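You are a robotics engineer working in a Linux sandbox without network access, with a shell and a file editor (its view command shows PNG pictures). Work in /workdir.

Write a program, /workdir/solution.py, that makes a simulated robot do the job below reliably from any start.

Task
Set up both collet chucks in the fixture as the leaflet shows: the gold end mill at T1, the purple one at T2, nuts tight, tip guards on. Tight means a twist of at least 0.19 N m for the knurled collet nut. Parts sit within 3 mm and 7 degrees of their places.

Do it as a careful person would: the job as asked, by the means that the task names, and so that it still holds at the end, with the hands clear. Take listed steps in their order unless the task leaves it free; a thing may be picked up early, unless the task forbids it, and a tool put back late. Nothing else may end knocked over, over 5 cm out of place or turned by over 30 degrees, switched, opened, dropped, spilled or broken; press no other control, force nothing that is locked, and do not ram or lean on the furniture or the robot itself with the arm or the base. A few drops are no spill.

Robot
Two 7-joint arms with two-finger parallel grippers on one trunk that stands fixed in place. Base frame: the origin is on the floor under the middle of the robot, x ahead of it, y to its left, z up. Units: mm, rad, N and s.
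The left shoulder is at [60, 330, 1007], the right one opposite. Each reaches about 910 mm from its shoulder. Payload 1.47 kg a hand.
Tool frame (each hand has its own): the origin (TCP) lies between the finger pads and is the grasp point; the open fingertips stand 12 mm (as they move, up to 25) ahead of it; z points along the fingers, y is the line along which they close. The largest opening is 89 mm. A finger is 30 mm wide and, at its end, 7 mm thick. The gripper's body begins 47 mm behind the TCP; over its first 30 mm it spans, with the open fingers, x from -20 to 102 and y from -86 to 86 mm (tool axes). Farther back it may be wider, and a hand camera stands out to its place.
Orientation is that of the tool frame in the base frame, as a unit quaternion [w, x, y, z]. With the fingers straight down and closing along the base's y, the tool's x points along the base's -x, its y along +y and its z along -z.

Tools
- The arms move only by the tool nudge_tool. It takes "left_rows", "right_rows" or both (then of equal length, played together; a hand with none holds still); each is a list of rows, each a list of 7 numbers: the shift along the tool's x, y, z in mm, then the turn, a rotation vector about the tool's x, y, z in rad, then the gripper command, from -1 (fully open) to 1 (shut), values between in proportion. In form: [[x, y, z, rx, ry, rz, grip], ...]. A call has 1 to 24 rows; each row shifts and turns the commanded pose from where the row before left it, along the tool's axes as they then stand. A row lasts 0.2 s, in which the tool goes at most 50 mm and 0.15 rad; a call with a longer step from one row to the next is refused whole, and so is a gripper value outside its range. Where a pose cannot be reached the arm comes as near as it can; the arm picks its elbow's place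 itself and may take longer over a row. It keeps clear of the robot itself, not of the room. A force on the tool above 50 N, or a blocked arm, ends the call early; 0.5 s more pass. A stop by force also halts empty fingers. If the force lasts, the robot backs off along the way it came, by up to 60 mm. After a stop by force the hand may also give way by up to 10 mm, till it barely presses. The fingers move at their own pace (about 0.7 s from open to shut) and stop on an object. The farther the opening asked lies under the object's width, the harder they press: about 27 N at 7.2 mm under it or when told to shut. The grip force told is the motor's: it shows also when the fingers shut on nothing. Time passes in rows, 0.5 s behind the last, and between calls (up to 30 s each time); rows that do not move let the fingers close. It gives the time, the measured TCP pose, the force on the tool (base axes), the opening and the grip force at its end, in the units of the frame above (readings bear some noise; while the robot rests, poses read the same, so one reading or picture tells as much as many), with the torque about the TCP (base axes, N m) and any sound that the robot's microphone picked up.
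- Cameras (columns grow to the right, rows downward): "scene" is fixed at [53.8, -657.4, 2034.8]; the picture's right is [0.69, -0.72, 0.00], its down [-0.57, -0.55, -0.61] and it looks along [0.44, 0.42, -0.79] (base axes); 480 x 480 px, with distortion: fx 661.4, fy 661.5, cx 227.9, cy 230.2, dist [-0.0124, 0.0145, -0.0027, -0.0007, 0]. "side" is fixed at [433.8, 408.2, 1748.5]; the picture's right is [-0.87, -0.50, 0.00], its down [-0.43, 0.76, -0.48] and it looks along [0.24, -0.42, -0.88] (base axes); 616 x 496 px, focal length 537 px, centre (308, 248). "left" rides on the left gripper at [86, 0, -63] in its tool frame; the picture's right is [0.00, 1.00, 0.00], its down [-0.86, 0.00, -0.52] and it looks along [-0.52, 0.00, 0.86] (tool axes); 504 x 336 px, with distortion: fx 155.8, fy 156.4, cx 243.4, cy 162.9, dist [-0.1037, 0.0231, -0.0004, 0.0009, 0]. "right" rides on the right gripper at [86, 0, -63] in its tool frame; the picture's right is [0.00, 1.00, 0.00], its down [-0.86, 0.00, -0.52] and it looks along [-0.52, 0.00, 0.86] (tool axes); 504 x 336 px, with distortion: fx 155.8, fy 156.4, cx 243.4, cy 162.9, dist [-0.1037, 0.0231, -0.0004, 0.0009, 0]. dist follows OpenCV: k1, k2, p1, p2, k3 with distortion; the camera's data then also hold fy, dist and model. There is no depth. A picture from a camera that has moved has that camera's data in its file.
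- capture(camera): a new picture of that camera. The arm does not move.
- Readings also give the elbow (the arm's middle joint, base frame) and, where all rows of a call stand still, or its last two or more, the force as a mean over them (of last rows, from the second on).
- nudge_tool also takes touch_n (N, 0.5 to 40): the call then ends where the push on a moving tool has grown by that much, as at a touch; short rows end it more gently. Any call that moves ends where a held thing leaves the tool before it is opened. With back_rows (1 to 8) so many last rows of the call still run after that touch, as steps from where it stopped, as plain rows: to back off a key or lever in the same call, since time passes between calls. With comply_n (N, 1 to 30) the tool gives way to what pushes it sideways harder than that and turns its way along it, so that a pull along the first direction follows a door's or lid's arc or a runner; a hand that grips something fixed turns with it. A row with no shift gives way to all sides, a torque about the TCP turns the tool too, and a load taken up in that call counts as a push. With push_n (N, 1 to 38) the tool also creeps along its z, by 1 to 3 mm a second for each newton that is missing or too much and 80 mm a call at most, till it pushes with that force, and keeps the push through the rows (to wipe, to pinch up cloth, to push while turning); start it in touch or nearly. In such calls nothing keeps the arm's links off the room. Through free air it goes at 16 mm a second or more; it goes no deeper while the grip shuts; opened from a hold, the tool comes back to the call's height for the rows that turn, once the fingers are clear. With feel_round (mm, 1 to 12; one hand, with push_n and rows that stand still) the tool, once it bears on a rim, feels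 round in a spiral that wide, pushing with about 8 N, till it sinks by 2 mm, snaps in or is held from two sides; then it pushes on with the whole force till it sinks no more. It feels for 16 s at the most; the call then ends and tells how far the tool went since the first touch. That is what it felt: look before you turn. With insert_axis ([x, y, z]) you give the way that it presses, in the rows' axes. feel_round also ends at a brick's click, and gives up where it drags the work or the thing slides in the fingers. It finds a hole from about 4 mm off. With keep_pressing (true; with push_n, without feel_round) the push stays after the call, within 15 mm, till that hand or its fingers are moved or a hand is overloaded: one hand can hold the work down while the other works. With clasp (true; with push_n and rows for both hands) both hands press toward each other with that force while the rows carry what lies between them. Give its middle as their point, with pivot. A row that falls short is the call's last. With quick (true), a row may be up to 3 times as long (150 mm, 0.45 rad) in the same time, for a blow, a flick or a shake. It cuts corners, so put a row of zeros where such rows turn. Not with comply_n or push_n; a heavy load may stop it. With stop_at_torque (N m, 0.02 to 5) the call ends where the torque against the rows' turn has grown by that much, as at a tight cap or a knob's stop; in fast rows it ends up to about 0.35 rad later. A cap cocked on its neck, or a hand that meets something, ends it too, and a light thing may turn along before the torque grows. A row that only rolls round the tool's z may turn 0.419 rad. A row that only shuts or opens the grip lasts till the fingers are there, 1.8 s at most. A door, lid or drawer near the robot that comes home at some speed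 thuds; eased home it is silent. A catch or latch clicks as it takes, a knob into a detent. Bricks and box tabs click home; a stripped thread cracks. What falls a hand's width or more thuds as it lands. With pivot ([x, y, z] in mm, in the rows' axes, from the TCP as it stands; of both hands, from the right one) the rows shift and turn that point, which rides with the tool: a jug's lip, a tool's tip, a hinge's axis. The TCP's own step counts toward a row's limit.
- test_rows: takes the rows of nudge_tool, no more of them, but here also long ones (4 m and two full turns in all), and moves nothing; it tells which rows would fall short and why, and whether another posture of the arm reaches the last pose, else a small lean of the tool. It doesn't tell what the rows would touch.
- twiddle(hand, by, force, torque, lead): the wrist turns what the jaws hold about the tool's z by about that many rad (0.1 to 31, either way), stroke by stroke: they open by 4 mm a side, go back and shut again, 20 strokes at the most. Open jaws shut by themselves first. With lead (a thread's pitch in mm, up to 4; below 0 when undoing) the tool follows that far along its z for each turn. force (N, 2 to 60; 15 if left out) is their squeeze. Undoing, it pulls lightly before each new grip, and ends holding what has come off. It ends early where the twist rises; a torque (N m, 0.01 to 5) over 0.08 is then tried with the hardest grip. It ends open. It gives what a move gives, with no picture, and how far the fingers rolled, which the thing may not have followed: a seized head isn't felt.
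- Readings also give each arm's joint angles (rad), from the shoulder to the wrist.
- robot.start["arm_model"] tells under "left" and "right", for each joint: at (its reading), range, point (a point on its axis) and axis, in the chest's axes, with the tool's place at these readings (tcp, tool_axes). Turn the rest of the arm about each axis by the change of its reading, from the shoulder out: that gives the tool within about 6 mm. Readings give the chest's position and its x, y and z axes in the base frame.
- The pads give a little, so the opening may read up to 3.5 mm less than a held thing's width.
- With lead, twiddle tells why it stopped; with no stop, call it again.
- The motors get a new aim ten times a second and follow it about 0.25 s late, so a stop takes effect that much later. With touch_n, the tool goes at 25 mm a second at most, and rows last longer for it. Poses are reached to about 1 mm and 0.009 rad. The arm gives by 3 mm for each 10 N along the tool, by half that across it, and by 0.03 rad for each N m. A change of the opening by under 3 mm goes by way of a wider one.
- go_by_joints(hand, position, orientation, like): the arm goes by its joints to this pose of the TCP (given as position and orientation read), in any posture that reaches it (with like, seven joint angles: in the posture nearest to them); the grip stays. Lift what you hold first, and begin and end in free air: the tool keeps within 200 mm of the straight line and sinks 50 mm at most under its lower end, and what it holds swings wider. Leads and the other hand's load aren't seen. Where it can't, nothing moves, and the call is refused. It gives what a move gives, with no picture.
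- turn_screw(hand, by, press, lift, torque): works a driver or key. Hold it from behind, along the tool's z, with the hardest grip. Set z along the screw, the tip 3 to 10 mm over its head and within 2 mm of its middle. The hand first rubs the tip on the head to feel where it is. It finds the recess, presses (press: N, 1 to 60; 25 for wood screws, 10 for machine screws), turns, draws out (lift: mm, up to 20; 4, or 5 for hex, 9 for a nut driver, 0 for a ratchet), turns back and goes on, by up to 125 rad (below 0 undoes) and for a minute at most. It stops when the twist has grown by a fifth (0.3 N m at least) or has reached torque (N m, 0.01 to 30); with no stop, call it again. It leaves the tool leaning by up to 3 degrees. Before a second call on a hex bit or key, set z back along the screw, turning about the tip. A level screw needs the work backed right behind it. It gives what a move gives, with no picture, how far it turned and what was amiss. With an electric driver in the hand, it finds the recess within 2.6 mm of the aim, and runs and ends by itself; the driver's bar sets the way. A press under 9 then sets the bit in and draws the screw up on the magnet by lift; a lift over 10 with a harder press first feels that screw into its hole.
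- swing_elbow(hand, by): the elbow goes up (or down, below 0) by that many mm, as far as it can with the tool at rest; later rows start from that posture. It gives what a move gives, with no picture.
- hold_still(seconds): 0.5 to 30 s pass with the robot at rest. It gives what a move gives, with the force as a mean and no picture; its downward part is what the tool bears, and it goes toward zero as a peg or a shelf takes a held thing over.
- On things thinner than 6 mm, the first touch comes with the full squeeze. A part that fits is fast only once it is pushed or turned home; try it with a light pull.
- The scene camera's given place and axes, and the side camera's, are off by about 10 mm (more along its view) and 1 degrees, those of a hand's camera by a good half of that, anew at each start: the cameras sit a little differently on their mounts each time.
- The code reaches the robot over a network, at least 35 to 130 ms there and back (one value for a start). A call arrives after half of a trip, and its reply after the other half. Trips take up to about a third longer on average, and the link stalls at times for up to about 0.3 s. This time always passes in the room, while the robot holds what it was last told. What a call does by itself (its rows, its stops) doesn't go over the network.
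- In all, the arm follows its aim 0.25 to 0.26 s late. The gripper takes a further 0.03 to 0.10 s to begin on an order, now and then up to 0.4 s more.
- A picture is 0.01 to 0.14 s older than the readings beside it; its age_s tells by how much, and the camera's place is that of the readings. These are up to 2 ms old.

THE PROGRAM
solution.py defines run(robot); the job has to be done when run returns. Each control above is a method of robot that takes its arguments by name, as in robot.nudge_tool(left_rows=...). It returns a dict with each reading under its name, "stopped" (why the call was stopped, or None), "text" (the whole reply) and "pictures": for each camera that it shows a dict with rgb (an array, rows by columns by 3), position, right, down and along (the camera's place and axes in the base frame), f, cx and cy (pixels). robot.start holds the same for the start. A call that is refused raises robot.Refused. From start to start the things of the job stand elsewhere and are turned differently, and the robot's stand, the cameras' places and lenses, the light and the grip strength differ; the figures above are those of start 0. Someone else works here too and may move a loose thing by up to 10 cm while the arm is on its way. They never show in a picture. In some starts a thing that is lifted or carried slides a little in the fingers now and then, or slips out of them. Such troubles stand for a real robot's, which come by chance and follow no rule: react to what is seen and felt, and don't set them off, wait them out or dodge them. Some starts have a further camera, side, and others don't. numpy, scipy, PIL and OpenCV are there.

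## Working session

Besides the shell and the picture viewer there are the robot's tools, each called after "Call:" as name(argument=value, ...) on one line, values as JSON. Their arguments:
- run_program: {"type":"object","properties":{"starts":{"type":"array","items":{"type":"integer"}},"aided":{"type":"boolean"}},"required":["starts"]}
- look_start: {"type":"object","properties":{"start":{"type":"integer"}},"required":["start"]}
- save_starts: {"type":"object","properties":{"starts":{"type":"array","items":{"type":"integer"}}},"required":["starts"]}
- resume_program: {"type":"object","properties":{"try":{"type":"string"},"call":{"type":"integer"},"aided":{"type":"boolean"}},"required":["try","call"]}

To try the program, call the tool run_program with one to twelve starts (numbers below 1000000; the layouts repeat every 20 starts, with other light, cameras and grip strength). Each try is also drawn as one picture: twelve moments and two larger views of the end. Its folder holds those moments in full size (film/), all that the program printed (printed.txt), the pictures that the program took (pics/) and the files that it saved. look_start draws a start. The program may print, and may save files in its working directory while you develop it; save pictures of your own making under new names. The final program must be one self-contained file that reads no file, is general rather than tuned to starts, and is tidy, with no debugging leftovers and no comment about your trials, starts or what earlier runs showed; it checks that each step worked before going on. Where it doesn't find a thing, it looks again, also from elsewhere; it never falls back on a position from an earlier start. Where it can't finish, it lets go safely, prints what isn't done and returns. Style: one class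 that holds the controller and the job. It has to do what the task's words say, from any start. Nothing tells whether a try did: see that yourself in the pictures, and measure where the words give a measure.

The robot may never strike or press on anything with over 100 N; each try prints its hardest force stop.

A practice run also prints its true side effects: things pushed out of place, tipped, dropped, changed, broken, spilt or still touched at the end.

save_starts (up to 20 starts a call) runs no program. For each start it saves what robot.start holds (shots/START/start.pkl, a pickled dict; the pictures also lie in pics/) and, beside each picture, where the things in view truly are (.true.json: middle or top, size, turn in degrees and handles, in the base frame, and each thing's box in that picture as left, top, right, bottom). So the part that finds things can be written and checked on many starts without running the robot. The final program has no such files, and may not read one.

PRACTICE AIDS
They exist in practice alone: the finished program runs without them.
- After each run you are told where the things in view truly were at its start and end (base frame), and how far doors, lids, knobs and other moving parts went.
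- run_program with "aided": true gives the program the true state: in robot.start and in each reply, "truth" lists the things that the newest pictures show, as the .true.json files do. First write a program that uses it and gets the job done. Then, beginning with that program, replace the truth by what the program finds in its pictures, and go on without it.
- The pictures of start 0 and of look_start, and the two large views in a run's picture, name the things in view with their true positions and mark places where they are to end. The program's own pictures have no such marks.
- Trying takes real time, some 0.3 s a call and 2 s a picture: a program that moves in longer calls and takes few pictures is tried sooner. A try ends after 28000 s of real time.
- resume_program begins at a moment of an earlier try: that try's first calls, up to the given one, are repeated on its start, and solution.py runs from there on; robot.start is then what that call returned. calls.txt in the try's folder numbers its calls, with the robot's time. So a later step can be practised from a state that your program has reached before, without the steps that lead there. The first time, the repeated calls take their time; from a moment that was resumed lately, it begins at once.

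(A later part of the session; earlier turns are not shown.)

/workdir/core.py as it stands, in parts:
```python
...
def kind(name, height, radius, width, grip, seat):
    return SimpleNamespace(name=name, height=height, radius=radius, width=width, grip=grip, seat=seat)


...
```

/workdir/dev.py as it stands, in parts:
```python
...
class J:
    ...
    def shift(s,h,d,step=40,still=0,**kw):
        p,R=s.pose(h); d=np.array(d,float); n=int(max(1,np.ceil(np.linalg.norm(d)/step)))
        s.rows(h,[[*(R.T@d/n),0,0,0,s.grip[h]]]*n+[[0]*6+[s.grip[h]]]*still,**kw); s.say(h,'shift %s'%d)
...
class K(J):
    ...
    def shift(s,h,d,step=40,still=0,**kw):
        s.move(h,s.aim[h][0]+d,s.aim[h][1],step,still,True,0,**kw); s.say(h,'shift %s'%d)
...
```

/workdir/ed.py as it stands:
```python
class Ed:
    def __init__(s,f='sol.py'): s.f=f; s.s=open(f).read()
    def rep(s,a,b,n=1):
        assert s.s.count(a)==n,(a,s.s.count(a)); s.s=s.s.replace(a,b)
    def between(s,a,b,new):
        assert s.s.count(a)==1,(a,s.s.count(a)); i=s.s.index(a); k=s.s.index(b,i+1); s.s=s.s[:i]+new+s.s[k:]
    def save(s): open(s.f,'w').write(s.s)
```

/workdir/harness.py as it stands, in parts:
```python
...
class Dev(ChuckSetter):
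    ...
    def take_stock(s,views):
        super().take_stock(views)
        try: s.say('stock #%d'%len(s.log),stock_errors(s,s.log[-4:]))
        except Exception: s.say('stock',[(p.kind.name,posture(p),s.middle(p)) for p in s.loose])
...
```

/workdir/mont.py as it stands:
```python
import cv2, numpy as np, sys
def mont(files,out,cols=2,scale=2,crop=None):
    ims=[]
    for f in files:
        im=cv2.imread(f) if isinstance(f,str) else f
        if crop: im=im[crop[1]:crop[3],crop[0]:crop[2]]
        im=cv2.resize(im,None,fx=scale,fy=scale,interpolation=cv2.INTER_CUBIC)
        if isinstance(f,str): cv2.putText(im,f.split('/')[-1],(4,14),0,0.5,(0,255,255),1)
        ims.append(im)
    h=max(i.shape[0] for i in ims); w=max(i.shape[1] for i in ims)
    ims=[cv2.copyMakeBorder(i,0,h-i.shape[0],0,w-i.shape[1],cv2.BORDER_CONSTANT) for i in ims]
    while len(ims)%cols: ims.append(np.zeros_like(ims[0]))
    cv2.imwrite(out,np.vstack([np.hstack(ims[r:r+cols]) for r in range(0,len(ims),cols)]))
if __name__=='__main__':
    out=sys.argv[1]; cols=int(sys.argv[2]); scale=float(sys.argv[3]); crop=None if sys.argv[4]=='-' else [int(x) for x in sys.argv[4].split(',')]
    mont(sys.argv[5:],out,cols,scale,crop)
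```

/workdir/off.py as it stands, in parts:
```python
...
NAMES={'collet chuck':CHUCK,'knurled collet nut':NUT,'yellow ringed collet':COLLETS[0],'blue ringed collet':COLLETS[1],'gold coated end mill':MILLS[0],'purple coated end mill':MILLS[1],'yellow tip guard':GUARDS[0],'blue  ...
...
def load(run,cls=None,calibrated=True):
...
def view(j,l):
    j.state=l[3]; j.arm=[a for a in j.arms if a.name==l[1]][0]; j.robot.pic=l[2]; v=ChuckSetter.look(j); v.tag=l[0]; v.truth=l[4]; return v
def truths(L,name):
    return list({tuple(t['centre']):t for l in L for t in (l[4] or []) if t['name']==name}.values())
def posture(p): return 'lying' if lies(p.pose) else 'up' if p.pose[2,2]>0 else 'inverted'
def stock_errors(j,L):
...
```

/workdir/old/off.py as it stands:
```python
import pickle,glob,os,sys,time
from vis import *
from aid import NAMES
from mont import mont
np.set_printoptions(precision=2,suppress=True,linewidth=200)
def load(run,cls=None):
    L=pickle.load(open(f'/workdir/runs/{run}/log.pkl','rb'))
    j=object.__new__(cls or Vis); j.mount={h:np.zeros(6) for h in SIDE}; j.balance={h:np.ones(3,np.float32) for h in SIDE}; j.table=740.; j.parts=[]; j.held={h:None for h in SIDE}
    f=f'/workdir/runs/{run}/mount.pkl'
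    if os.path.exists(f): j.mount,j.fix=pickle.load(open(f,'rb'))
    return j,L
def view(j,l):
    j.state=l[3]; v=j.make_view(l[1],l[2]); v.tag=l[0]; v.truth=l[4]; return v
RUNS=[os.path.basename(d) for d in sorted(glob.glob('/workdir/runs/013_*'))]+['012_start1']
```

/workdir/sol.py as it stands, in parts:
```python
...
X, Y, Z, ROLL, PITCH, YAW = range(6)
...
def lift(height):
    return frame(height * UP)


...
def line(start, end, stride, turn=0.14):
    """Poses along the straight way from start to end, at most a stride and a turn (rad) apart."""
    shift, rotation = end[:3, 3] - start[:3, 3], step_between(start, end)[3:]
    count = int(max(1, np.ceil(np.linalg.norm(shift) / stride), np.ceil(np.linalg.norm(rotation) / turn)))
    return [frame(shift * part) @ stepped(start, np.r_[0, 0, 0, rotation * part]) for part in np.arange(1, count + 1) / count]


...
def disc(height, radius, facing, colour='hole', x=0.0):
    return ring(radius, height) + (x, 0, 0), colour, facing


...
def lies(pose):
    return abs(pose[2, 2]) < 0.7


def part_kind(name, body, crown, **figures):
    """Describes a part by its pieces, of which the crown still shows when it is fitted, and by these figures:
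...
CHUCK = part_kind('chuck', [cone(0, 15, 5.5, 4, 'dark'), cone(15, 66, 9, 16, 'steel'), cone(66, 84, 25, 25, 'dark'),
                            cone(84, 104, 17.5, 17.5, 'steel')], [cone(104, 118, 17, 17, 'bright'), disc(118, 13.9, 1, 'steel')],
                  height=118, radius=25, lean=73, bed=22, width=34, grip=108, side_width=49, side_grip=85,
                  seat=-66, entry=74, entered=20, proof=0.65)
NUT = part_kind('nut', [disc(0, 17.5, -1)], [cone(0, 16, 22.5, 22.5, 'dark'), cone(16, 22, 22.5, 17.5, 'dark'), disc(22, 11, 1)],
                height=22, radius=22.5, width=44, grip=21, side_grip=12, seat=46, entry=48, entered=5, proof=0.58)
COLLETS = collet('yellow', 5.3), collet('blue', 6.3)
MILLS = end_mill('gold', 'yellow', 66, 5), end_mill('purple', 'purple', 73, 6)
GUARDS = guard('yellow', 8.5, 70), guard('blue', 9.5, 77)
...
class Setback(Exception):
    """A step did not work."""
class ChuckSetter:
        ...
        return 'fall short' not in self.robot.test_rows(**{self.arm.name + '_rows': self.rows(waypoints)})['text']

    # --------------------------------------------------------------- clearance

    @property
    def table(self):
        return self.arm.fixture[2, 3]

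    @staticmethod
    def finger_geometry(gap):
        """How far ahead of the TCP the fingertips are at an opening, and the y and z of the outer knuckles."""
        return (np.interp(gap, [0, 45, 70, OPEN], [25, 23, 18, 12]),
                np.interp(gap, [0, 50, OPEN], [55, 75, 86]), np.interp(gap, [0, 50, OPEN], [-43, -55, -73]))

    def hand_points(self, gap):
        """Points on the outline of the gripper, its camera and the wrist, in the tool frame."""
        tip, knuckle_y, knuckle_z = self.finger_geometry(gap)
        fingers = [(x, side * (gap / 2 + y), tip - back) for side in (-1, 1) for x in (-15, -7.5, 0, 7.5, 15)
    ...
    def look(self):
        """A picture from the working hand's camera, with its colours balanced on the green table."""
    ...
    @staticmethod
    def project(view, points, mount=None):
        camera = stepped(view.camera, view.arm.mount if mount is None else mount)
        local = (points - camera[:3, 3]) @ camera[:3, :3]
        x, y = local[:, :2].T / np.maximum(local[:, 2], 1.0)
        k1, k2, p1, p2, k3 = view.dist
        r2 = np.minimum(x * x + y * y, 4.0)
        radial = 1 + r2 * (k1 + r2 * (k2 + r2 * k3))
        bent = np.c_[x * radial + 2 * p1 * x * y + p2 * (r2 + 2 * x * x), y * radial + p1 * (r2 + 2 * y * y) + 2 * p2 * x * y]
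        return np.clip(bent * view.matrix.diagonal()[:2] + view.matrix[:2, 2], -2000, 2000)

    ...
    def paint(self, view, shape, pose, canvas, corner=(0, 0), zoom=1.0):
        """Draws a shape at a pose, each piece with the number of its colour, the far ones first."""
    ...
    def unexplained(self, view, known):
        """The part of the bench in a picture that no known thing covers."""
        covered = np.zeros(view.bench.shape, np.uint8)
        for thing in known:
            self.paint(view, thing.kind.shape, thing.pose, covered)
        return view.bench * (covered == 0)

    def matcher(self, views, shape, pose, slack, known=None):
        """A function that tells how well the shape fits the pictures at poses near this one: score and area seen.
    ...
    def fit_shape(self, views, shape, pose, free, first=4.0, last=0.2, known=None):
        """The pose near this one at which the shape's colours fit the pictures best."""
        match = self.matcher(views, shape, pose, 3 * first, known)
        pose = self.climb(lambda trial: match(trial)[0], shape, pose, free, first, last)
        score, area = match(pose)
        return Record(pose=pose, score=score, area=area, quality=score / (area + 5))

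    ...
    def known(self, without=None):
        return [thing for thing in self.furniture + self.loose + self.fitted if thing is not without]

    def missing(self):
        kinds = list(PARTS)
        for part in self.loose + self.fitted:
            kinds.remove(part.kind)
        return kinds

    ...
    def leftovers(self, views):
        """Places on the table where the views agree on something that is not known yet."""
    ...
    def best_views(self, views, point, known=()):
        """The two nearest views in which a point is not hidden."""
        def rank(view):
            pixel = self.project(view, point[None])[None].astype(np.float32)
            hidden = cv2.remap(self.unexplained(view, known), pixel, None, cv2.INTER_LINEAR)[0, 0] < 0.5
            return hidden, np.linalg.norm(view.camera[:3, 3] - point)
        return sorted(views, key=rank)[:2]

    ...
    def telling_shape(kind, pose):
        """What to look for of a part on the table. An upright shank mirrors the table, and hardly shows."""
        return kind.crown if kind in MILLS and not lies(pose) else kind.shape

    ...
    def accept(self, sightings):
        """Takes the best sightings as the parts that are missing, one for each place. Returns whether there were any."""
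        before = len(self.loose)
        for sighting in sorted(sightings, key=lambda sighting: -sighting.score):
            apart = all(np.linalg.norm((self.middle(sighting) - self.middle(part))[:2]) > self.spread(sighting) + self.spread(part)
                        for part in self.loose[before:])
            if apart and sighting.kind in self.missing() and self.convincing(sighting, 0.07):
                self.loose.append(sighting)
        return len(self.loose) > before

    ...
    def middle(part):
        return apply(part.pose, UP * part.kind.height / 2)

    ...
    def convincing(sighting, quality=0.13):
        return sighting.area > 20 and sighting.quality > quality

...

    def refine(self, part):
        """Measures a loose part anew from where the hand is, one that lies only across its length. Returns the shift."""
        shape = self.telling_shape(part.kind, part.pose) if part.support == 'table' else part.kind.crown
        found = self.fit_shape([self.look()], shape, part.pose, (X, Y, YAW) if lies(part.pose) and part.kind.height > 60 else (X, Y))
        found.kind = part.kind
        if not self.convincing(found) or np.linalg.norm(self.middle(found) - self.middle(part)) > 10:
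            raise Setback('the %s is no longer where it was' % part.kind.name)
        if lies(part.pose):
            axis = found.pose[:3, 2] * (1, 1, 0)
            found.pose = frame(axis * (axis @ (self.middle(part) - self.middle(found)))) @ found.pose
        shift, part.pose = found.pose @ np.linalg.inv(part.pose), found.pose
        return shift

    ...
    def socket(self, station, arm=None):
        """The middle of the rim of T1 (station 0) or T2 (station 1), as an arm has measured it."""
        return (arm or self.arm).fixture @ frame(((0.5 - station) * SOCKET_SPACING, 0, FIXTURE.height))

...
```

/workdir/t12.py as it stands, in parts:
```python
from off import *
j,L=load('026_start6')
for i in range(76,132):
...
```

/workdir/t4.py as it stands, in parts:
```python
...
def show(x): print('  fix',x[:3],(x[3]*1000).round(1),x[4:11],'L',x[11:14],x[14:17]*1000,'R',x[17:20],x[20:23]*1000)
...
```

```bash
cd /workdir && for s in 1 5 7 18; do echo == $s; grep "STEP\|examine\|plan\|HELD\|SETBACK\|MISSING\|Trace\|Error" runs/028_start$s/dev.txt | sed -e 's/stock \(#[0-9]*\).*MISSING/stock \1 MISSING/' -e 's/ call [0-9]*.*//' -e 's/ t [0-9.]*$//' | tr -s ' ' | tr '\n' '|' | sed 's/STEP/\n/g' | sed -e 's/examine/ex/g' -e 's/cost/c/g' -e 's/ yaw / y/g' -e 's/ tilt / t/g' | cut -c1-330; echo; done
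```

```text
== 1

 yc 0| ex #18 up q0.33 err [-0.2 0.2 -0.4] t0 y111| plan [ 656.8 -187.8 757.6] right c 0.2 az 33->27 t24->24 roll 0 | HELD err [-0.4 0.4 -0.6] t0 y104|
 yc 0| ex #29 lying q0.44 err [-0.2 -1.1 -0.9] t90 y98 hd -173| plan [ 569.8 -165.1 752.1] left c 11.9 az 187->-26 t-15->75 roll -0 | HELD err [-1.3 0.8 0. ] t0 y-161|
 yc 0| ex #40 lying q0.44 err [-1. -0.4 -1.2] t90 y-106 hd -15| plan [619. 232.6 751.8] left c 15.9 az -15->-15 t25->25 roll 0 RELAY| ex #45 lying q0.39 err [-1.1 -0.5 -0.2] t90 y-24 hd 69| plan [579.9 305.5 751.8] left c 3.2 az 69->-26 t-15->75 roll 0 | HELD err [-0.8 0.6 -0.3] t1 y-161|
 n 1| ex #55 up q0.78 err [-0.9 -0.2 -0.7] t0 y97| plan [528.1 231.8 750.3] left c 4.3 az -12->-34 t36->36 roll 0 | HELD err [-1.5 0.7 -1.3] t0 y74|
 n 1| ex #65 up q0.76 err [-0.6 -0.3 -0.7] t0 y59| plan [598.4 238.7 750.3] left c 4.3 az -10->-34 t36->36 roll 0 | HELD err [-1.6 1.2 -1.5] t0 y35|
 n 1| ex #75 up q0.78 err [-1. -0.4 -0.7] t0 y104| plan [574. 257.6 750.3] left c 4.3 az -8->-34 t36->36 roll 0 | HELD err [-2.5 1.1 -1.6] t0 y77|
 n 0| ex #85 up q0.79 err [-1. 0. -0.7] t0 y102| plan [586. 263. 750.3] left c 0.0 az -7->-26 t24->24 roll 0 | HELD err [-1.1 0.6 -1.1] t1 y82|
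 n 0| ex #95 up q0.75 err [-0.7 -0.3 -0.7] t0 y114| plan [568.3 104.7 750.3] left c 0.0 az -24->-26 t24->24 roll 0 | HELD err [-1.8 0.6 -0.7] t0 y112|
 n 0| ex #105 up q0.79 err [-0.9 0.2 -0.7] t0 y121| plan [626.1 176.2 750.3] left c 2.4 az -15->-26 t42->42 roll 0 | HELD err [-1.6 1. -0.8] t0 y111|
 n 1| ex #115 up q0.78 err [-0.7 0.5 -0.7] t0 y69| plan [582.3 194.5 750.3] left c 4.3 az -15->-34 t36->36 roll -0 | HELD err [-1.5 0.6 -0.2] t0 y50|
 n 1| ex #125 inverted q0.64 err [-0.8 0.7 -0.7] t180 y-52| plan [627.2 37.7 750.3] left c 17.5 az 23->23 t55->55 roll 0 RELAY| ex #130 lying q0.77 err [-1.2 0.2 -0.2] t90 y173 hd 87| plan [579.8 65.2 761.8] right c 4.6 az 87->18 t-15->75 roll 10 | HELD err [-1.2 -1.1 0.6] t0 y102|stock #138 MISSING ['nut']|
 n 1| ex #140 up q0.78 err [-0.9 0.1 -0.7] t0 y43| plan [585.1 258.1 750.3] left c 4.3 az -8->-34 t36->36 roll 0 | HELD err [-2.2 1.6 -0.9] t0 y16|stock #148 MISSING ['nut']|
 gem 0| plan [ 777.8 -321.8 778.6] right c 0.3 az -9->27 t24->24 roll 0 | HELD err [ 0.8 0.5 -0.4] t0 y106|stock #156 MISSING ['nut']|
 gem 0| ex #158 up q0.64 err [-0.4 -0. -0.4] t0 y124| plan [ 569.6 -106. 772.6] right c 0.2 az 24->27 t24->24 roll 0 | HELD err [ 0. -0.1 -0.9] t1 y127|stock #166 MISSING ['nut']|
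 gem 0| ex #168 up q0.68 err [-0.4 -0.3 -0.4] t0 y163| plan [ 617.6 -172.3 772.6] right c 0.2 az 16->27 t24->24 roll 0 | HELD err [-0.3 0.3 -0.7] t0 y174|stock #176 MISSING ['nut']|

== 5

 n 1| ex #18 up q0.75 err [-0.5 -0.2 -0.5] t0 y94| plan [541.5 46.8 750.5] right c 1.1 az 38->18 t24->24 roll -0 | HELD err [ 0.4 -0.2 -0.2] t0 y74|
 n 1| ex #28 up q0.76 err [-0.6 1.1 -0.7] t0 y110| plan [ 615.4 -101.9 750.3] right c 0.0 az 22->18 t24->24 roll -0 | HELD err [-0.3 0.5 -0.9] t0 y106|
 n 1| ex #38 up q0.76 err [-0.7 0.6 -0.7] t0 y121| plan [ 572.3 -365.4 750.3] right c 1.5 az -64->18 t24->24 roll 0 | HELD err [-0.8 -0.5 -0.9] t0 y-157|
 pem 1| plan [ 732.6 -329.1 782. ] right c 0.0 az 0->18 t24->24 roll 0 | HELD err [ 0.7 0.3 -0.9] t1 y126|
 pem 1| ex #56 up q0.55 err [-0.8 1. -0.2] t0 y110| plan [ 601.2 -366. 775.8] right c 0.0 az -4->18 t24->24 roll -0 | HELD err [-0.1 -0.2 -0.4] t0 y132|stock #64 MISSING ['purple end mill']|
 pem 1| SETBACK none found|
 gem 1| plan [ 753.3 -277.4 778.3] right c 0.0 az 4->18 t24->24 roll 0 | HELD err [ 0.8 0.7 -1.2] t1 y81|
 gem 1| ex #78 up q0.67 err [-0.7 0.4 -0.7] t0 y60| plan [ 640.3 -356.6 772.3] right c 0.0 az -3->18 t24->24 roll 0 | HELD err [-0.5 -0.4 -1.4] t0 y81|
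 gem 1| ex #88 up q0.67 err [-0.9 1.1 -0.7] t0 y104| plan [583.1 -26.9 772.3] right c 0.0 az 30->18 t24->24 roll -0 | HELD err [-0.7 -0.2 -0.8] t0 y92|stock #96 MISSING ['gold end mill']|
 yc 1| ex #98 up q0.33 err [-0.3 1.1 -0.7] t0 y64| plan [ 632.7 -182.9 757.3] right c 0.1 az 24->18 t24->24 roll 0 | HELD err [-0.6 0.4 -1. ] t1 y59|stock #106 MISSING ['gold end mill']|
 yc 1| ex #109 lying q0.41 err [-0. 0.3 -1.2] t90 y83 hd 172| plan [ 580. -146.7 751.8] right c 24.6 az 172->18 t-30->60 roll 25 | SETBACK stopped in row 6 (right hand): the held thing left the tool; the commanded pose is now the measured one|
 yc 1| ex #119 lying q0.51 err [-0.3 1. -1. ] t90 y57 hd -34| SETBACK there is no way to grasp the yellow collet|
 gem 0| ex #125 up q0.62 err [-0.3 0.2 -0.7] t0 y154| plan [627.7 -30.8 772.3] right c 0.2 az 28->27 t24->24 roll 0 | HELD err [ 0.2 0.8 -1.2] t0 y154|stock #133 MISSING ['purple end mill']|
 gem 0| ex #135 up q0.65 err [ 0.4 -0.4 -0.7] t0 y122| plan [627.4 -32.4 772.3] right c 0.2 az 28->27 t24->24 roll 0 | HELD err [-0.9 -0. -0.7] t1 y122|
 gem 0| ex #145 up q0.70 err [-1. 0.7 -0.7] t0 y157| plan [ 598. -119.3 772.3] right c 0.2 az 21->27 t24->24 roll 0 | HELD err [ 0.5 0.6 -0.4] t0 y162|

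== 7

 btg 1| ex #18 up q0.00 err [ 0.4 -0.6 -0. ] t0 y112| SETBACK the blue tip guard is no longer where it was|
 btg 1| ex #24 up q0.00 err [ 0.4 -1.1 -0.1] t0 y112| SETBACK the blue tip guard is no longer where it was|
 btg 1| ex #30 up q0.00 err [ 0.9 -0.6 -0.1] t0 y112| SETBACK the blue tip guard is no longer where it was|
 btg 1| ex #36 up q0.00 err [ 0.9 -0.6 -0.1] t0 y112| SETBACK the blue tip guard is no longer where it was|
 btg 1| ex #42 up q0.00 err [ 0.9 -0.6 -0.1] t0 y112| SETBACK the blue tip guard is no longer where it was|
 btg 1| ex #48 up q0.00 err [ 0.4 -1.1 -0.1] t0 y112| SETBACK the blue tip guard is no longer where it was|
 bc 1| ex #54 up q0.34 err [-1.6 -0.3 -0.5] t0 y98| plan [ 656.4 -338.3 757.5] right c 0.0 az -1->18 t24->24 roll -0 | HELD err [-0.9 -0.1 -0.1] t0 y116|
 bc 1| ex #64 lying q0.00 err [ 1.5 -1. -1.1] t90 y97 hd -178| SETBACK the blue collet is no longer where it was|
 bc 1| ex #70 lying q0.00 err [ 1.5 -0.7 -1.1] t90 y97 hd -175| SETBACK the blue collet is no longer where it was|
 ytg 0| ex #76 up q0.77 err [-1.7 0. -0. ] t0 y95| plan [ 604.3 -312. 752. ] right c 0.3 az 2->27 t24->24 roll 0 | HELD err [-0.9 -0.2 -0.7] t0 y120|
 ytg 0| ex #86 lying q0.83 err [-2.3 -0.5 -0. ] t89 y48 hd -43| plan [ 590.7 -153.5 748. ] right c 7.6 az -43->27 t-10->80 roll 0 | HELD err [-1.1 -0.4 -0.6] t1 y117|
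 ytg 0| ex #97 lying q0.83 err [-1.9 -0.1 -0. ] t89 y143 hd -129| plan [ 666.1 -230.1 748. ] right c 9.4 az 231->27 t-15->75 roll 0 | HELD err [-0.7 -0.3 1.3] t0 y-65|
 btg 1| ex #107 up q0.00 err [ 1.9 -0.6 -0.1] t0 y101| SETBACK the blue tip guard is no longer where it was|
 btg 1| ex #113 up q0.00 err [ 1.4 -0.6 -0.1] t0 y101| SETBACK the blue tip guard is no longer where it was|
 btg 1| ex #119 up q0.74 err [-1.1 -0.6 -0. ] t0 y101| plan [ 556.9 -374.6 752. ] right c 8.4 az -35->18 t24->24 roll -0 | HELD err [-0.3 -0.5 -0.2] t0 y154|

== 18

 pem 1| plan [ 706.7 -325.7 782. ] right c 0.0 az 0->18 t24->24 roll 0 | HELD err [-1. 0.5 -0.2] t0 y114|
 pem 1| ex #26 lying q0.48 err [ 0.4 0.6 -0.5] t90 y-170 hd 102| plan [622.4 -31.4 745.5] right c 7.0 az 102->18 t-15->75 roll 10 | HELD err [-5.4 -1.1 0.4] t9 y106|
 pem 1| ex #37 lying q0.56 err [ 0.5 0.8 -0.5] t90 y90 hd 0| plan [ 647.5 -289.2 745.5] right c 14.2 az 0->18 t-10->80 roll 10 | SETBACK the purple end mill is no longer where it was|
 n 0| ex #46 up q0.78 err [-0.3 -0.9 -0.5] t0 y95| plan [611.7 69.1 750.5] left c 0.0 az -25->-26 t24->24 roll -0 | HELD err [-1.9 1.1 -0.2] t0 y94|
 n 0| ex #56 up q0.79 err [-0.5 -0.6 -0.5] t0 y92| plan [552.5 263.4 750.5] left c 0.0 az -8->-26 t24->24 roll 0 | SETBACK the nut is no longer where it was|
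 n 0| ex #64 up q0.76 err [-0.5 -0.6 -0.5] t0 y55| plan [631.5 0.4 750.5] left c 0.2 az -10->-26 t24->24 roll -0 | HELD err [-1.4 0.6 -0.6] t0 y39|
 yc 1| ex #74 up q0.30 err [-0.5 0.6 -0.5] t0 y56| plan [ 579.5 -175.4 757.5] right c 0.0 az 17->18 t24->24 roll 0 | HELD err [ 0.1 -0.1 -0.7] t0 y59|
 yc 1| ex #84 up q0.31 err [-0.1 -0.4 -0.5] t0 y35| plan [ 593.9 -146.4 757.5] right c 0.0 az 19->18 t24->24 roll 0 | HELD err [ 0.1 0.4 -0.9] t0 y33|
 yc 1| ex #95 lying q0.42 err [ 0.1 -0.3 -1. ] t90 y79 hd -9| plan [ 661.1 -246.3 752. ] right c 11.3 az -9->18 t-10->80 roll 0 | HELD err [-0.9 -0.3 -0.4] t0 y30|
 n 1| ex #105 up q0.78 err [-0.4 -0.9 -0.5] t0 y45| plan [526.6 17.1 750.5] right c 0.4 az 37->18 t24->24 roll 0 | HELD err [-1.9 -0.4 -0.4] t0 y27|
 n 1| ex #115 inverted q0.69 err [-0.7 1.1 -0.5] t180 y-93| plan [ 600.3 -148.9 750.5] right c 13.0 az 69->69 t55->55 roll 0 RELAY| SETBACK the nut is no longer where it was|
 n 1| ex #122 inverted q0.70 err [-0.9 0.6 -0.5] t180 y-93| plan [ 600.1 -149.4 750.5] right c 13.0 az 68->68 t55->55 roll 0 RELAY| SETBACK the nut is no longer where it was|
 ytg 0| ex #129 up q0.74 err [-0.5 0.7 -0. ] t0 y98| plan [ 540.5 -282.3 752. ] right c 0.3 az 6->27 t24->24 roll 0 | HELD err [-0.4 -0.6 -0.8] t0 y119|
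 ytg 0| ex #140 lying q0.82 err [-0.9 0.1 -0. ] t89 y136 hd 46| plan [ 585.1 -330.9 748. ] right c 4.3 az 46->27 t-15->75 roll 0 | HELD err [-1.5 -0.8 -0.9] t1 y118|
 ytg 0| ex #151 lying q0.86 err [-0.4 0.1 -0. ] t89 y64 hd 157| plan [ 640.6 -243.9 748. ] right c 12.2 az 157->27 t-15->75 roll -0 | HELD err [-0.9 -0.6 -0.1] t1 y-65|
```

```bash
cd /workdir && cat > t17.py <<'E'
from off import *
j,L=load('028_start7')
views=[view(j,l) for l in L[12:16]]; j.take_stock(views); print(stock_errors(j,L[12:16]))
part=[p for p in j.loose if p.kind is GUARDS[1]][0]
ims=[]
for i in (16,17):
    v=view(j,L[i]); u=j.unexplained(v,j.known(without=part))
    ims+= [L[i][2]['rgb'][...,::-1],cv2.cvtColor((v.bench*127+u*127).astype(np.uint8),cv2.COLOR_GRAY2BGR),cv2.cvtColor((v.thing*255).astype(np.uint8),cv2.COLOR_GRAY2BGR)]
    for t in j.known(without=part): print(t.kind.name,int(j.paint(v,t.kind.shape,t.pose,np.zeros(u.shape,np.uint8)).astype(bool).sum()),end='; ')
    print()
mont(ims,'v/a.png',3,1)
E
OMP_NUM_THREADS=1 python t17.py; grep -B7 -A1 "SETBACK" runs/028_start18/dev.txt | grep -v "stock\|STEP\|DROP\|release" | cut -c1-170;  grep -B9 -A2 "left the tool" runs/028_start5/dev.txt | cut -c1-200
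```

```text
leafl 3/0 chuck 0/-2 end m 5/-0 c 1.2 q0.65 c 1.0 q0.65 pem 1.3 q0.46 gem 0.7 q0.55 n 1.1 q0.62 n 1.4 q0.61 btg 0.7 q0.63 ytg 0.8 q0.71 yc 0.6 q0.37 bc 0.9 q0.34
fixture 0; leaflet 56616; chuck stand 0; end mill stand 0; chuck 161862; chuck 0; purple end mill 0; gold end mill 0; nut 0; nut 0; yellow tip guard 1286; yellow collet 0; blue collet 19; 
fixture 0; leaflet 0; chuck stand 98392; end mill stand 0; chuck 0; chuck 25409; purple end mill 0; gold end mill 0; nut 0; nut 0; yellow tip guard 969; yellow collet 3010; blue collet 0; 
  examine #37 lying q0.56 err [ 0.5  0.8 -0.5] tilt 90 yaw 90 hd 0
  plan [ 647.5 -289.2  745.5] right cost 14.2 az 0->18 tilt -10->80 roll 10  call 126
  refine #37 q0.55 a664 err [ 0.5  0.  -0.5] tilt 90 yaw 90 hd 0
  refine #38 q0.53 a715 err [ 0.1 -0.1 -0.5] tilt 90 yaw 90 hd 1
  refine #39 q-0.08 a788 err [-5.4 -1.6 -0.5] tilt 90 yaw 90 hd 1
  SETBACK the purple end mill is no longer where it was t 198.3 call 133 [ 0.2  0.9 -0.1  1.3 -0.1  1.2  0.2] 24.3
--
  examine #56 up q0.79 err [-0.5 -0.6 -0.5] tilt 0 yaw 92
  plan [552.5 263.4 750.5] left cost 0.0 az -8->-26 tilt 24->24 roll 0  call 182
  refine #56 q0.74 a1514 err [-0.8 -0.3 -0.5] tilt 0 yaw 92
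  refine #57 q-0.68 a2030 err [-29.8  84.4  -0.5] tilt 0 yaw 83
  SETBACK the nut is no longer where it was t 276.8 call 187 [ 0.1  0.2  0.   2.5 -0.1 -0.   0. ] 64.0
--
  examine #115 inverted q0.69 err [-0.7  1.1 -0.5] tilt 180 yaw -93
  plan [ 600.3 -148.9  750.5] right cost 13.0 az 69->69 tilt 55->55 roll 0 RELAY call 374
  refine #115 q0.13 a1710 err [-0.2  1.1 -0.5] tilt 180 yaw -93
  SETBACK the nut is no longer where it was t 549.0 call 376 [-1.   1.   1.2  2.2  0.3  0.1 -1.7] 89.0
  examine #122 inverted q0.70 err [-0.9  0.6 -0.5] tilt 180 yaw -93
  plan [ 600.1 -149.4  750.5] right cost 13.0 az 68->68 tilt 55->55 roll 0 RELAY call 397
  refine #122 q0.10 a1661 err [-0.4  1.3 -0.5] tilt 180 yaw -93
  SETBACK the nut is no longer where it was t 585.7 call 399 [-1.   1.   1.2  2.2  0.3  0.2 -1.7] 89.0
STEP yc 1 t 526.1 call 347
  examine #109 lying q0.41 err [-0.   0.3 -1.2] tilt 90 yaw 83 hd 172
  plan [ 580.  -146.7  751.8] right cost 24.6 az 172->18 tilt -30->60 roll 25  call 356
  refine #109 q0.51 a834 err [ 3.5  0.3 -1.2] tilt 90 yaw 83 hd 172
  refine #110 q0.52 a818 err [ 2.   0.5 -1.2] tilt 90 yaw 83 hd 172
  refine #111 q0.43 a961 err [ 3.3  0.3 -1.2] tilt 90 yaw 83 hd 172
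  touch over end [ 1.4 -0.2  8. ] stopped in row 6 (right hand): F [-0.1 -0.1  0.2] gap 37.9 call 364
  bend [ 16.  14.   2. 146.   1. -51.  -1.] gap 24.4 t 567.4
    ['heard: thud, thud']
  SETBACK stopped in row 6 (right hand): the held thing left the tool; the commanded pose is now the measured one t 569.1 call 370 [ 0.3  0.3  0.   2.2  0.  -0.5 -0. ] 0.1
  release foot [ 701.8 -118.7  938.2] gap 0.1
  bend [ 15.   1.   4. 123.   0.  34.   0.] gap 89.0 t 576.9
```

View /workdir/v/a.png

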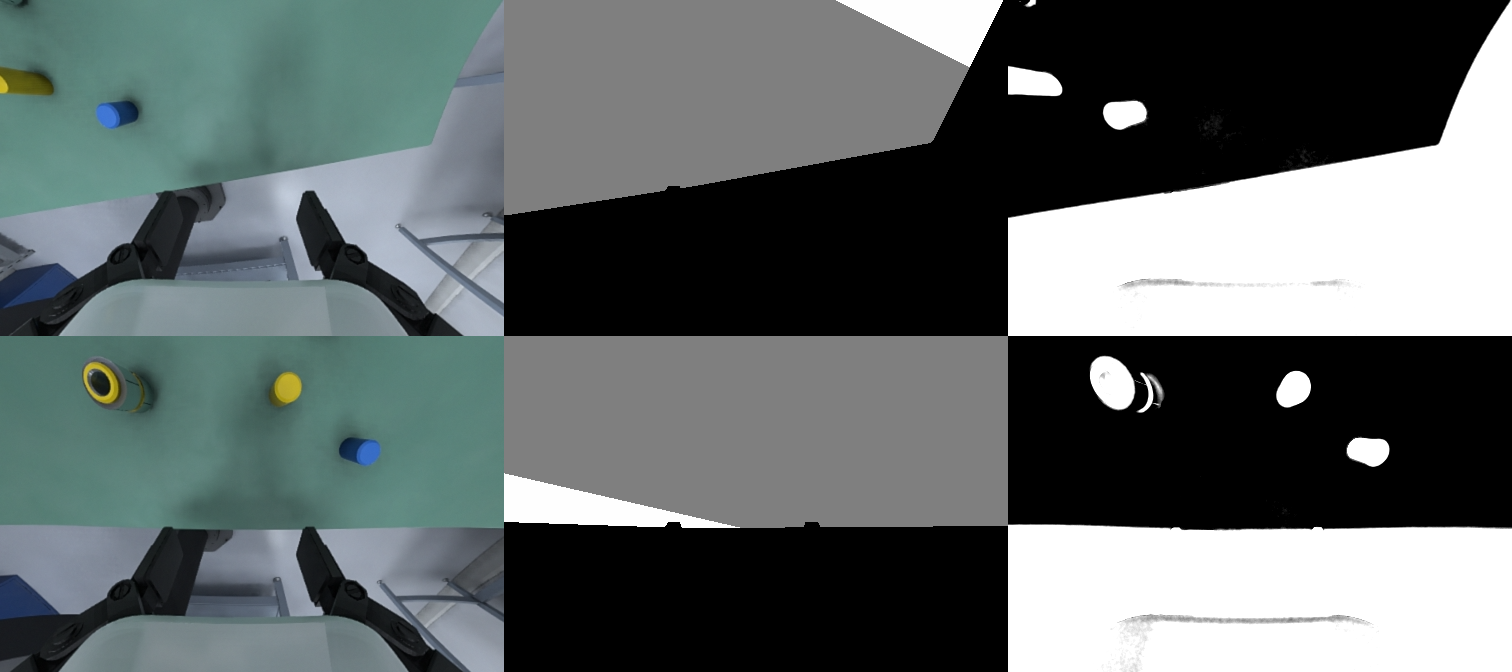

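```bash
cd /workdir && python - <<'E'
from ed import Ed
e=Ed('sol.py')
e.between('''        x, y = local[:, :2].T / np.maximum''','''    @staticmethod
    def on_level''','''        flat = local[:, :2] / np.maximum(local[:, 2:], 1.0)
        beyond = np.maximum(np.linalg.norm(flat, axis=1, keepdims=True) / 2, 1)
        x, y = (flat / beyond).T
        k1, k2, p1, p2, k3 = view.dist
        r2 = x * x + y * y
        radial = 1 + r2 * (k1 + r2 * (k2 + r2 * k3))
        bent = np.c_[x * radial + 2 * p1 * x * y + p2 * (r2 + 2 * x * x), y * radial + p1 * (r2 + 2 * y * y) + 2 * p2 * x * y]
        return bent * np.minimum(beyond, 6) * view.matrix.diagonal()[:2] + view.matrix[:2, 2]

''')
e.rep('''    def project(view, points, mount=None):
''','''    def project(view, points, mount=None):
        """The pixels at which points show. Beyond the picture's corners the lens model is carried on in a straight line."""
''')
e.save()
E
OMP_NUM_THREADS=1 python t17.py | tail -2; cat > crop.py <<'E'
from off import *
def crops(items,half=30,zoom=4,cols=6,thing=False):
    ims=[]
    for run,name,idx in items:
        j,L=load(run)
        for i in idx:
            v=view(j,L[i]); t=truths(L[i:i+1],name) or truths(L[i-2:i+3],name)
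            if not t: continue
            t=min(t,key=lambda t:np.linalg.norm(v.camera[:3,3]-t['centre']))
            p=j.project(v,np.array([t['centre']]))[0].astype(int).clip(0,(503,335))
            for src in [np.clip(v.rgb[...,::-1],0,255).astype(np.uint8)]+([cv2.cvtColor((v.thing*255).astype(np.uint8),8)] if thing else []):
                im=cv2.copyMakeBorder(src,half,half,half,half,0)[p[1]:p[1]+2*half,p[0]:p[0]+2*half]
                im=cv2.resize(im,None,fx=zoom,fy=zoom,interpolation=cv2.INTER_CUBIC); cv2.putText(im,'%d tilt %d'%(i,t['tilt']),(4,14),0,.5,(0,255,255)); ims.append(im)
    mont(ims,'v/a.png',cols,1)
E
python -c "
from crop import *
crops([('028_start18','knurled collet nut',[115,122]),('028_start18','purple coated end mill',[38,39]),('028_start5','purple coated end mill',[60,61,62,63]),('028_start5','gold coated end mill',[92,93,94,95])],half=40,zoom=3,cols=6,thing=True)"
```

```text
fixture 0; leaflet 0; chuck stand 0; end mill stand 0; chuck 0; chuck 0; purple end mill 0; gold end mill 0; nut 0; nut 0; yellow tip guard 1286; yellow collet 0; blue collet 19; 
fixture 0; leaflet 0; chuck stand 0; end mill stand 0; chuck 0; chuck 0; purple end mill 0; gold end mill 0; nut 0; nut 0; yellow tip guard 969; yellow collet 3010; blue collet 0; 
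```

View /workdir/v/a.png

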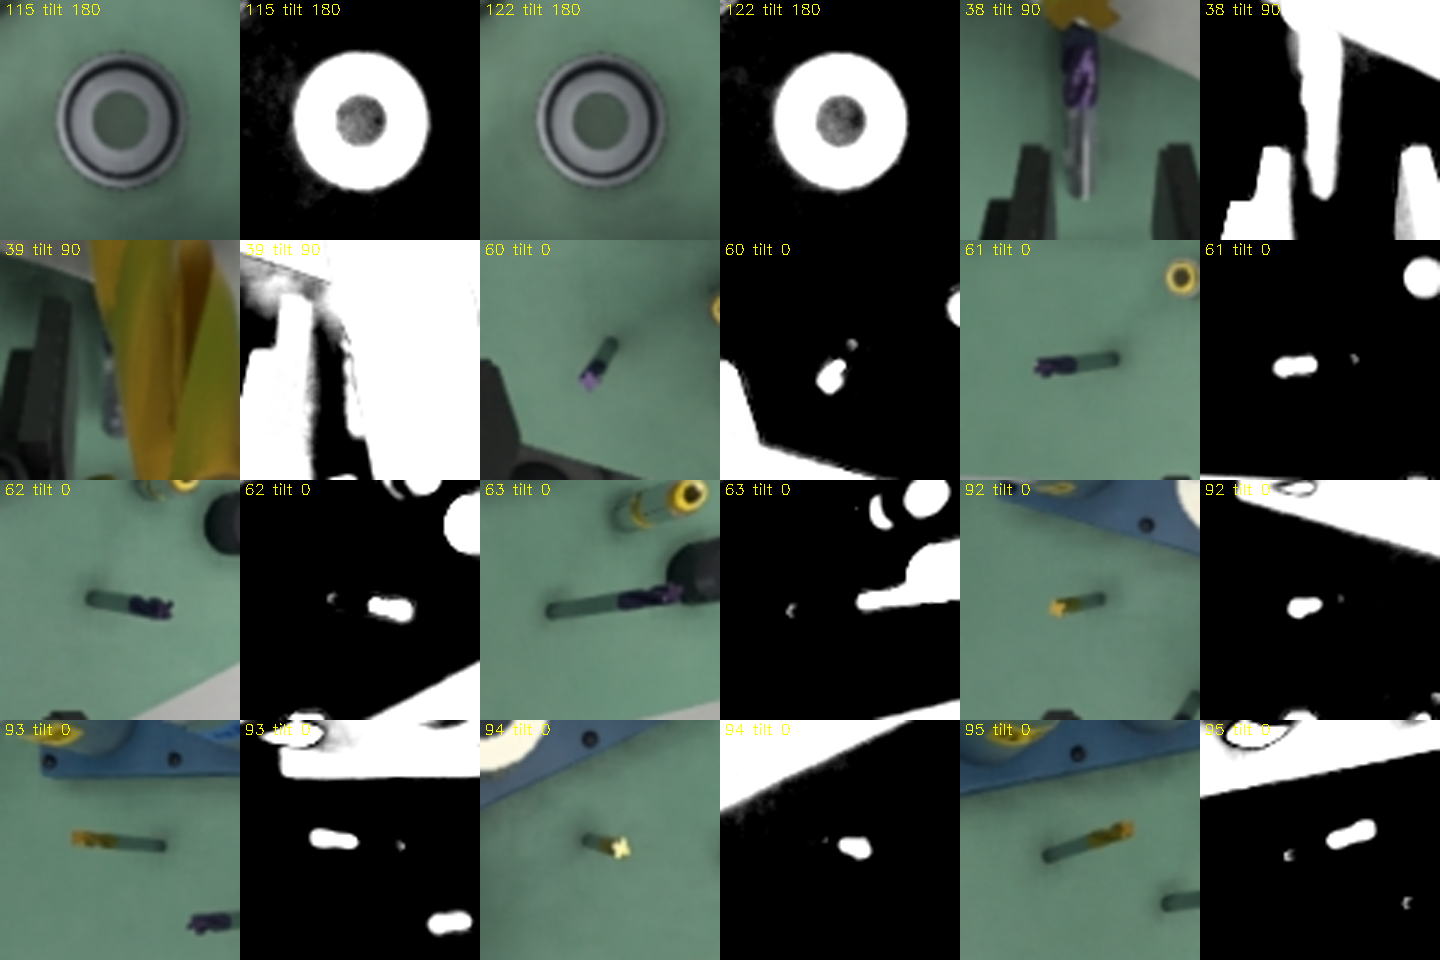

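```bash
cd /workdir && python - <<'E'
from ed import Ed
e=Ed('sol.py')
e.rep("NUT = part_kind('nut', [disc(0, 17.5, -1)]","NUT = part_kind('nut', [disc(0, 17.5, -1, 'steel')]")
e.between('    def refine(self, part):','        if lies(part.pose):\n            axis','''    def refine(self, part):
        """Measures a loose part anew from where the hand is, one that lies only across its length. Returns the shift."""
        kind, on_table = part.kind, part.support == 'table'
        found = self.fit_shape([self.look()], self.telling_shape(kind, part.pose) if on_table else kind.crown, part.pose,
                               (X, Y, YAW) if lies(part.pose) and kind.height > 60 else (X, Y),
                               known=self.known(without=part) if on_table else None)
        found.kind = kind
        if found.share < 0.5:
            return np.eye(4)
        if not self.convincing(found) or np.linalg.norm(self.middle(found) - self.middle(part)) > 10:
            raise Setback('the %s is no longer where it was' % kind.name)
''')
e.save()
E
grep -n "def matcher" -A28 sol.py | head -5; cat > t14.py <<'E'
from off import *
for run,idx,kind in (('028_start5',[60,66,92,102,129],None),('026_start6',[76,82,88,94,100,106,116,122],None)):
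    j,L=load(run)
    for i in idx:
        assert all('survey' in L[i+k][0] for k in range(4)),i
        j.loose=[]; j.fitted=[Record(kind=k,pose=j.socket(s)@lift(k.seat),support='station') for k,s in ((CHUCK,0),(CHUCK,1),(COLLETS[0],0),(COLLETS[1],1),(MILLS[0],0))]*('026' in run)
        views=[view(j,l) for l in L[i:i+4]]; t0=time.time(); j.take_stock(views); s=stock_errors(j,L[i:i+4]); print(i,'%.1f'%(time.time()-t0),s[s.find('end m')+10:])
        if j.missing():
            known=j.known(); k=j.missing()[0]; t=truths(L[i:i+4],[n for n,v in NAMES.items() if v is k][0])[0]
            for p in j.leftovers(views)+[np.array(t['centre'])]:
                s=j.on_table(j.best_views(views,p,known),k,p,known); print('   ',p,posture(s),j.middle(s),'%.1f %.0f %.2f'%(s.score,s.area,s.quality))
E
OMP_NUM_THREADS=1 python t14.py
```

```text
481:    def matcher(self, views, shape, pose, slack, known=None):
482-        """A function that tells how well the shape fits the pictures at poses near this one: score and area seen.
483-
484-        With a list of known things, only the bench between them counts.
485-        """
60 6.2  c 1.0 q0.66 c 1.3 q0.66 gem 1.0 q0.57 n 1.1 q0.71 n 1.6 q0.53 ytg 0.7 q0.73 bc 2.4 q0.29 yc 1.2 q0.35 btg 1.2 q0.72 MISSING ['purple end mill']
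    [ 580.17 -112.81  744.46] up [ 578.95 -115.24  775.96] 9.2 172 0.05
    [ 578. -115.  776.] up [ 578.61 -114.39  775.96] 9.1 173 0.05Traceback (most recent call last):
  File "/workdir/t14.py", line 5, in <module>
    assert all('survey' in L[i+k][0] for k in range(4)),i
           ~~~^^^^^^^^^^^^^^^^^^^^^^^^^^^^^^^^^^^^^^^^^
AssertionError: 66
```

```bash
cd /workdir && python - <<'E'
from ed import Ed
e=Ed('sol.py')
e.rep("self.convincing(sighting, 0.07)","self.convincing(sighting, 0.0)")
e.rep('''        if found.share < 0.5:
            return np.eye(4)
''','''        if found.area < 0.5 * self.matcher(views, shape, found.pose, 0)(found.pose)[1]:
            return np.eye(4)
''')
e.rep('''        kind, on_table = part.kind, part.support == 'table'
        found = self.fit_shape([self.look()], self.telling_shape(kind, part.pose) if on_table else kind.crown, part.pose,
                               (X, Y, YAW) if lies(part.pose) and kind.height > 60 else (X, Y),
                               known=self.known(without=part) if on_table else None)
''','''        kind, views = part.kind, [self.look()]
        shape, known = (self.telling_shape(kind, part.pose), self.known(without=part)) if part.support == 'table' else (kind.crown, None)
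        found = self.fit_shape(views, shape, part.pose, (X, Y, YAW) if lies(part.pose) and kind.height > 60 else (X, Y), known=known)
''')
e.rep('''one that lies only across its length. Returns the shift."""''','''unless it is mostly hidden. Returns the shift.

        One view tells little about the length of a part that lies, so that is moved only across it.
        """''')
e.save()
E
sed -i 's/\[60,66,92,102,129\]/[60,64,92,102,129]/' t14.py;  OMP_NUM_THREADS=1 python t14.py
```

```text
60 5.9  c 1.0 q0.66 c 1.3 q0.66 gem 1.0 q0.57 n 1.1 q0.71 n 1.6 q0.53 ytg 0.7 q0.73 bc 2.4 q0.29 yc 1.2 q0.35 btg 1.2 q0.72 pem 1.0 q0.05
64 6.2  c 1.0 q0.65 c 1.3 q0.65 gem 1.0 q0.57 n 1.5 q0.71 n 1.5 q0.53 ytg 0.6 q0.76 bc 2.4 q0.32 yc 1.4 q0.40 btg 1.1 q0.70 pem 0.3 q0.11
92 7.3  c 1.0 q0.66 c 1.3 q0.67 n 1.4 q0.71 n 1.3 q0.56 ytg 0.1 q0.71 bc 2.4 q0.30 yc 1.0 q0.33 btg 0.8 q0.68 pem 1.5 q0.09 gem 1.6 q0.06
102 7.7  c 0.9 q0.68 c 1.1 q0.69 n 1.2 q0.66 n 1.7 q0.53 yc!lying 2.0 q0.46 ytg 0.5 q0.74 bc 2.2 q0.30 btg 1.3 q0.69 gem 1.2 q0.04 pem 2.7 q0.25
129 6.1 c 1.4 q0.68 c 1.4 q0.68 n 1.3 q0.70 n 1.5 q0.53 yc!lying 2.8 q0.46 btg 1.2 q0.67 ytg 0.2 q0.75 bc 1.8 q0.28 gem 1.0 q0.19 pem 1.1 q0.05
76 3.5  n 1.3 q0.62 n 2.2 q0.63 btg 1.1 q0.64 ytg 2.3 q0.71 pem 1.7 q0.14
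82 4.3  n 1.1 q0.69 n 1.0 q0.56 btg 0.5 q0.69 ytg 0.4 q0.77 pem 0.8 q0.13
88 4.0  n 2.1 q0.62 n 1.9 q0.65 btg 0.6 q0.67 ytg 1.1 q0.78 pem 0.4 q0.10
94 3.4  pem 192.4 q0.05 n 2.2 q0.62 n 1.7 q0.64 btg 1.3 q0.65 ytg 1.8 q0.68
100 4.0  n 0.7 q0.55 n 2.5 q0.75 btg 1.1 q0.71 ytg 0.1 q0.81 pem 2.4 q0.16
106 3.6  n 2.3 q0.62 n 1.8 q0.67 btg 1.5 q0.69 ytg 1.4 q0.78 pem 1.3 q0.10
116 4.0  n 2.6 q0.65 n 2.4 q0.60 btg 1.5 q0.63 ytg 0.7 q0.80 pem 1.7 q0.15
122 3.6  n 1.9 q0.61 n 1.9 q0.63 btg 0.8 q0.71 ytg 1.0 q0.76 pem 2.2 q0.09
```

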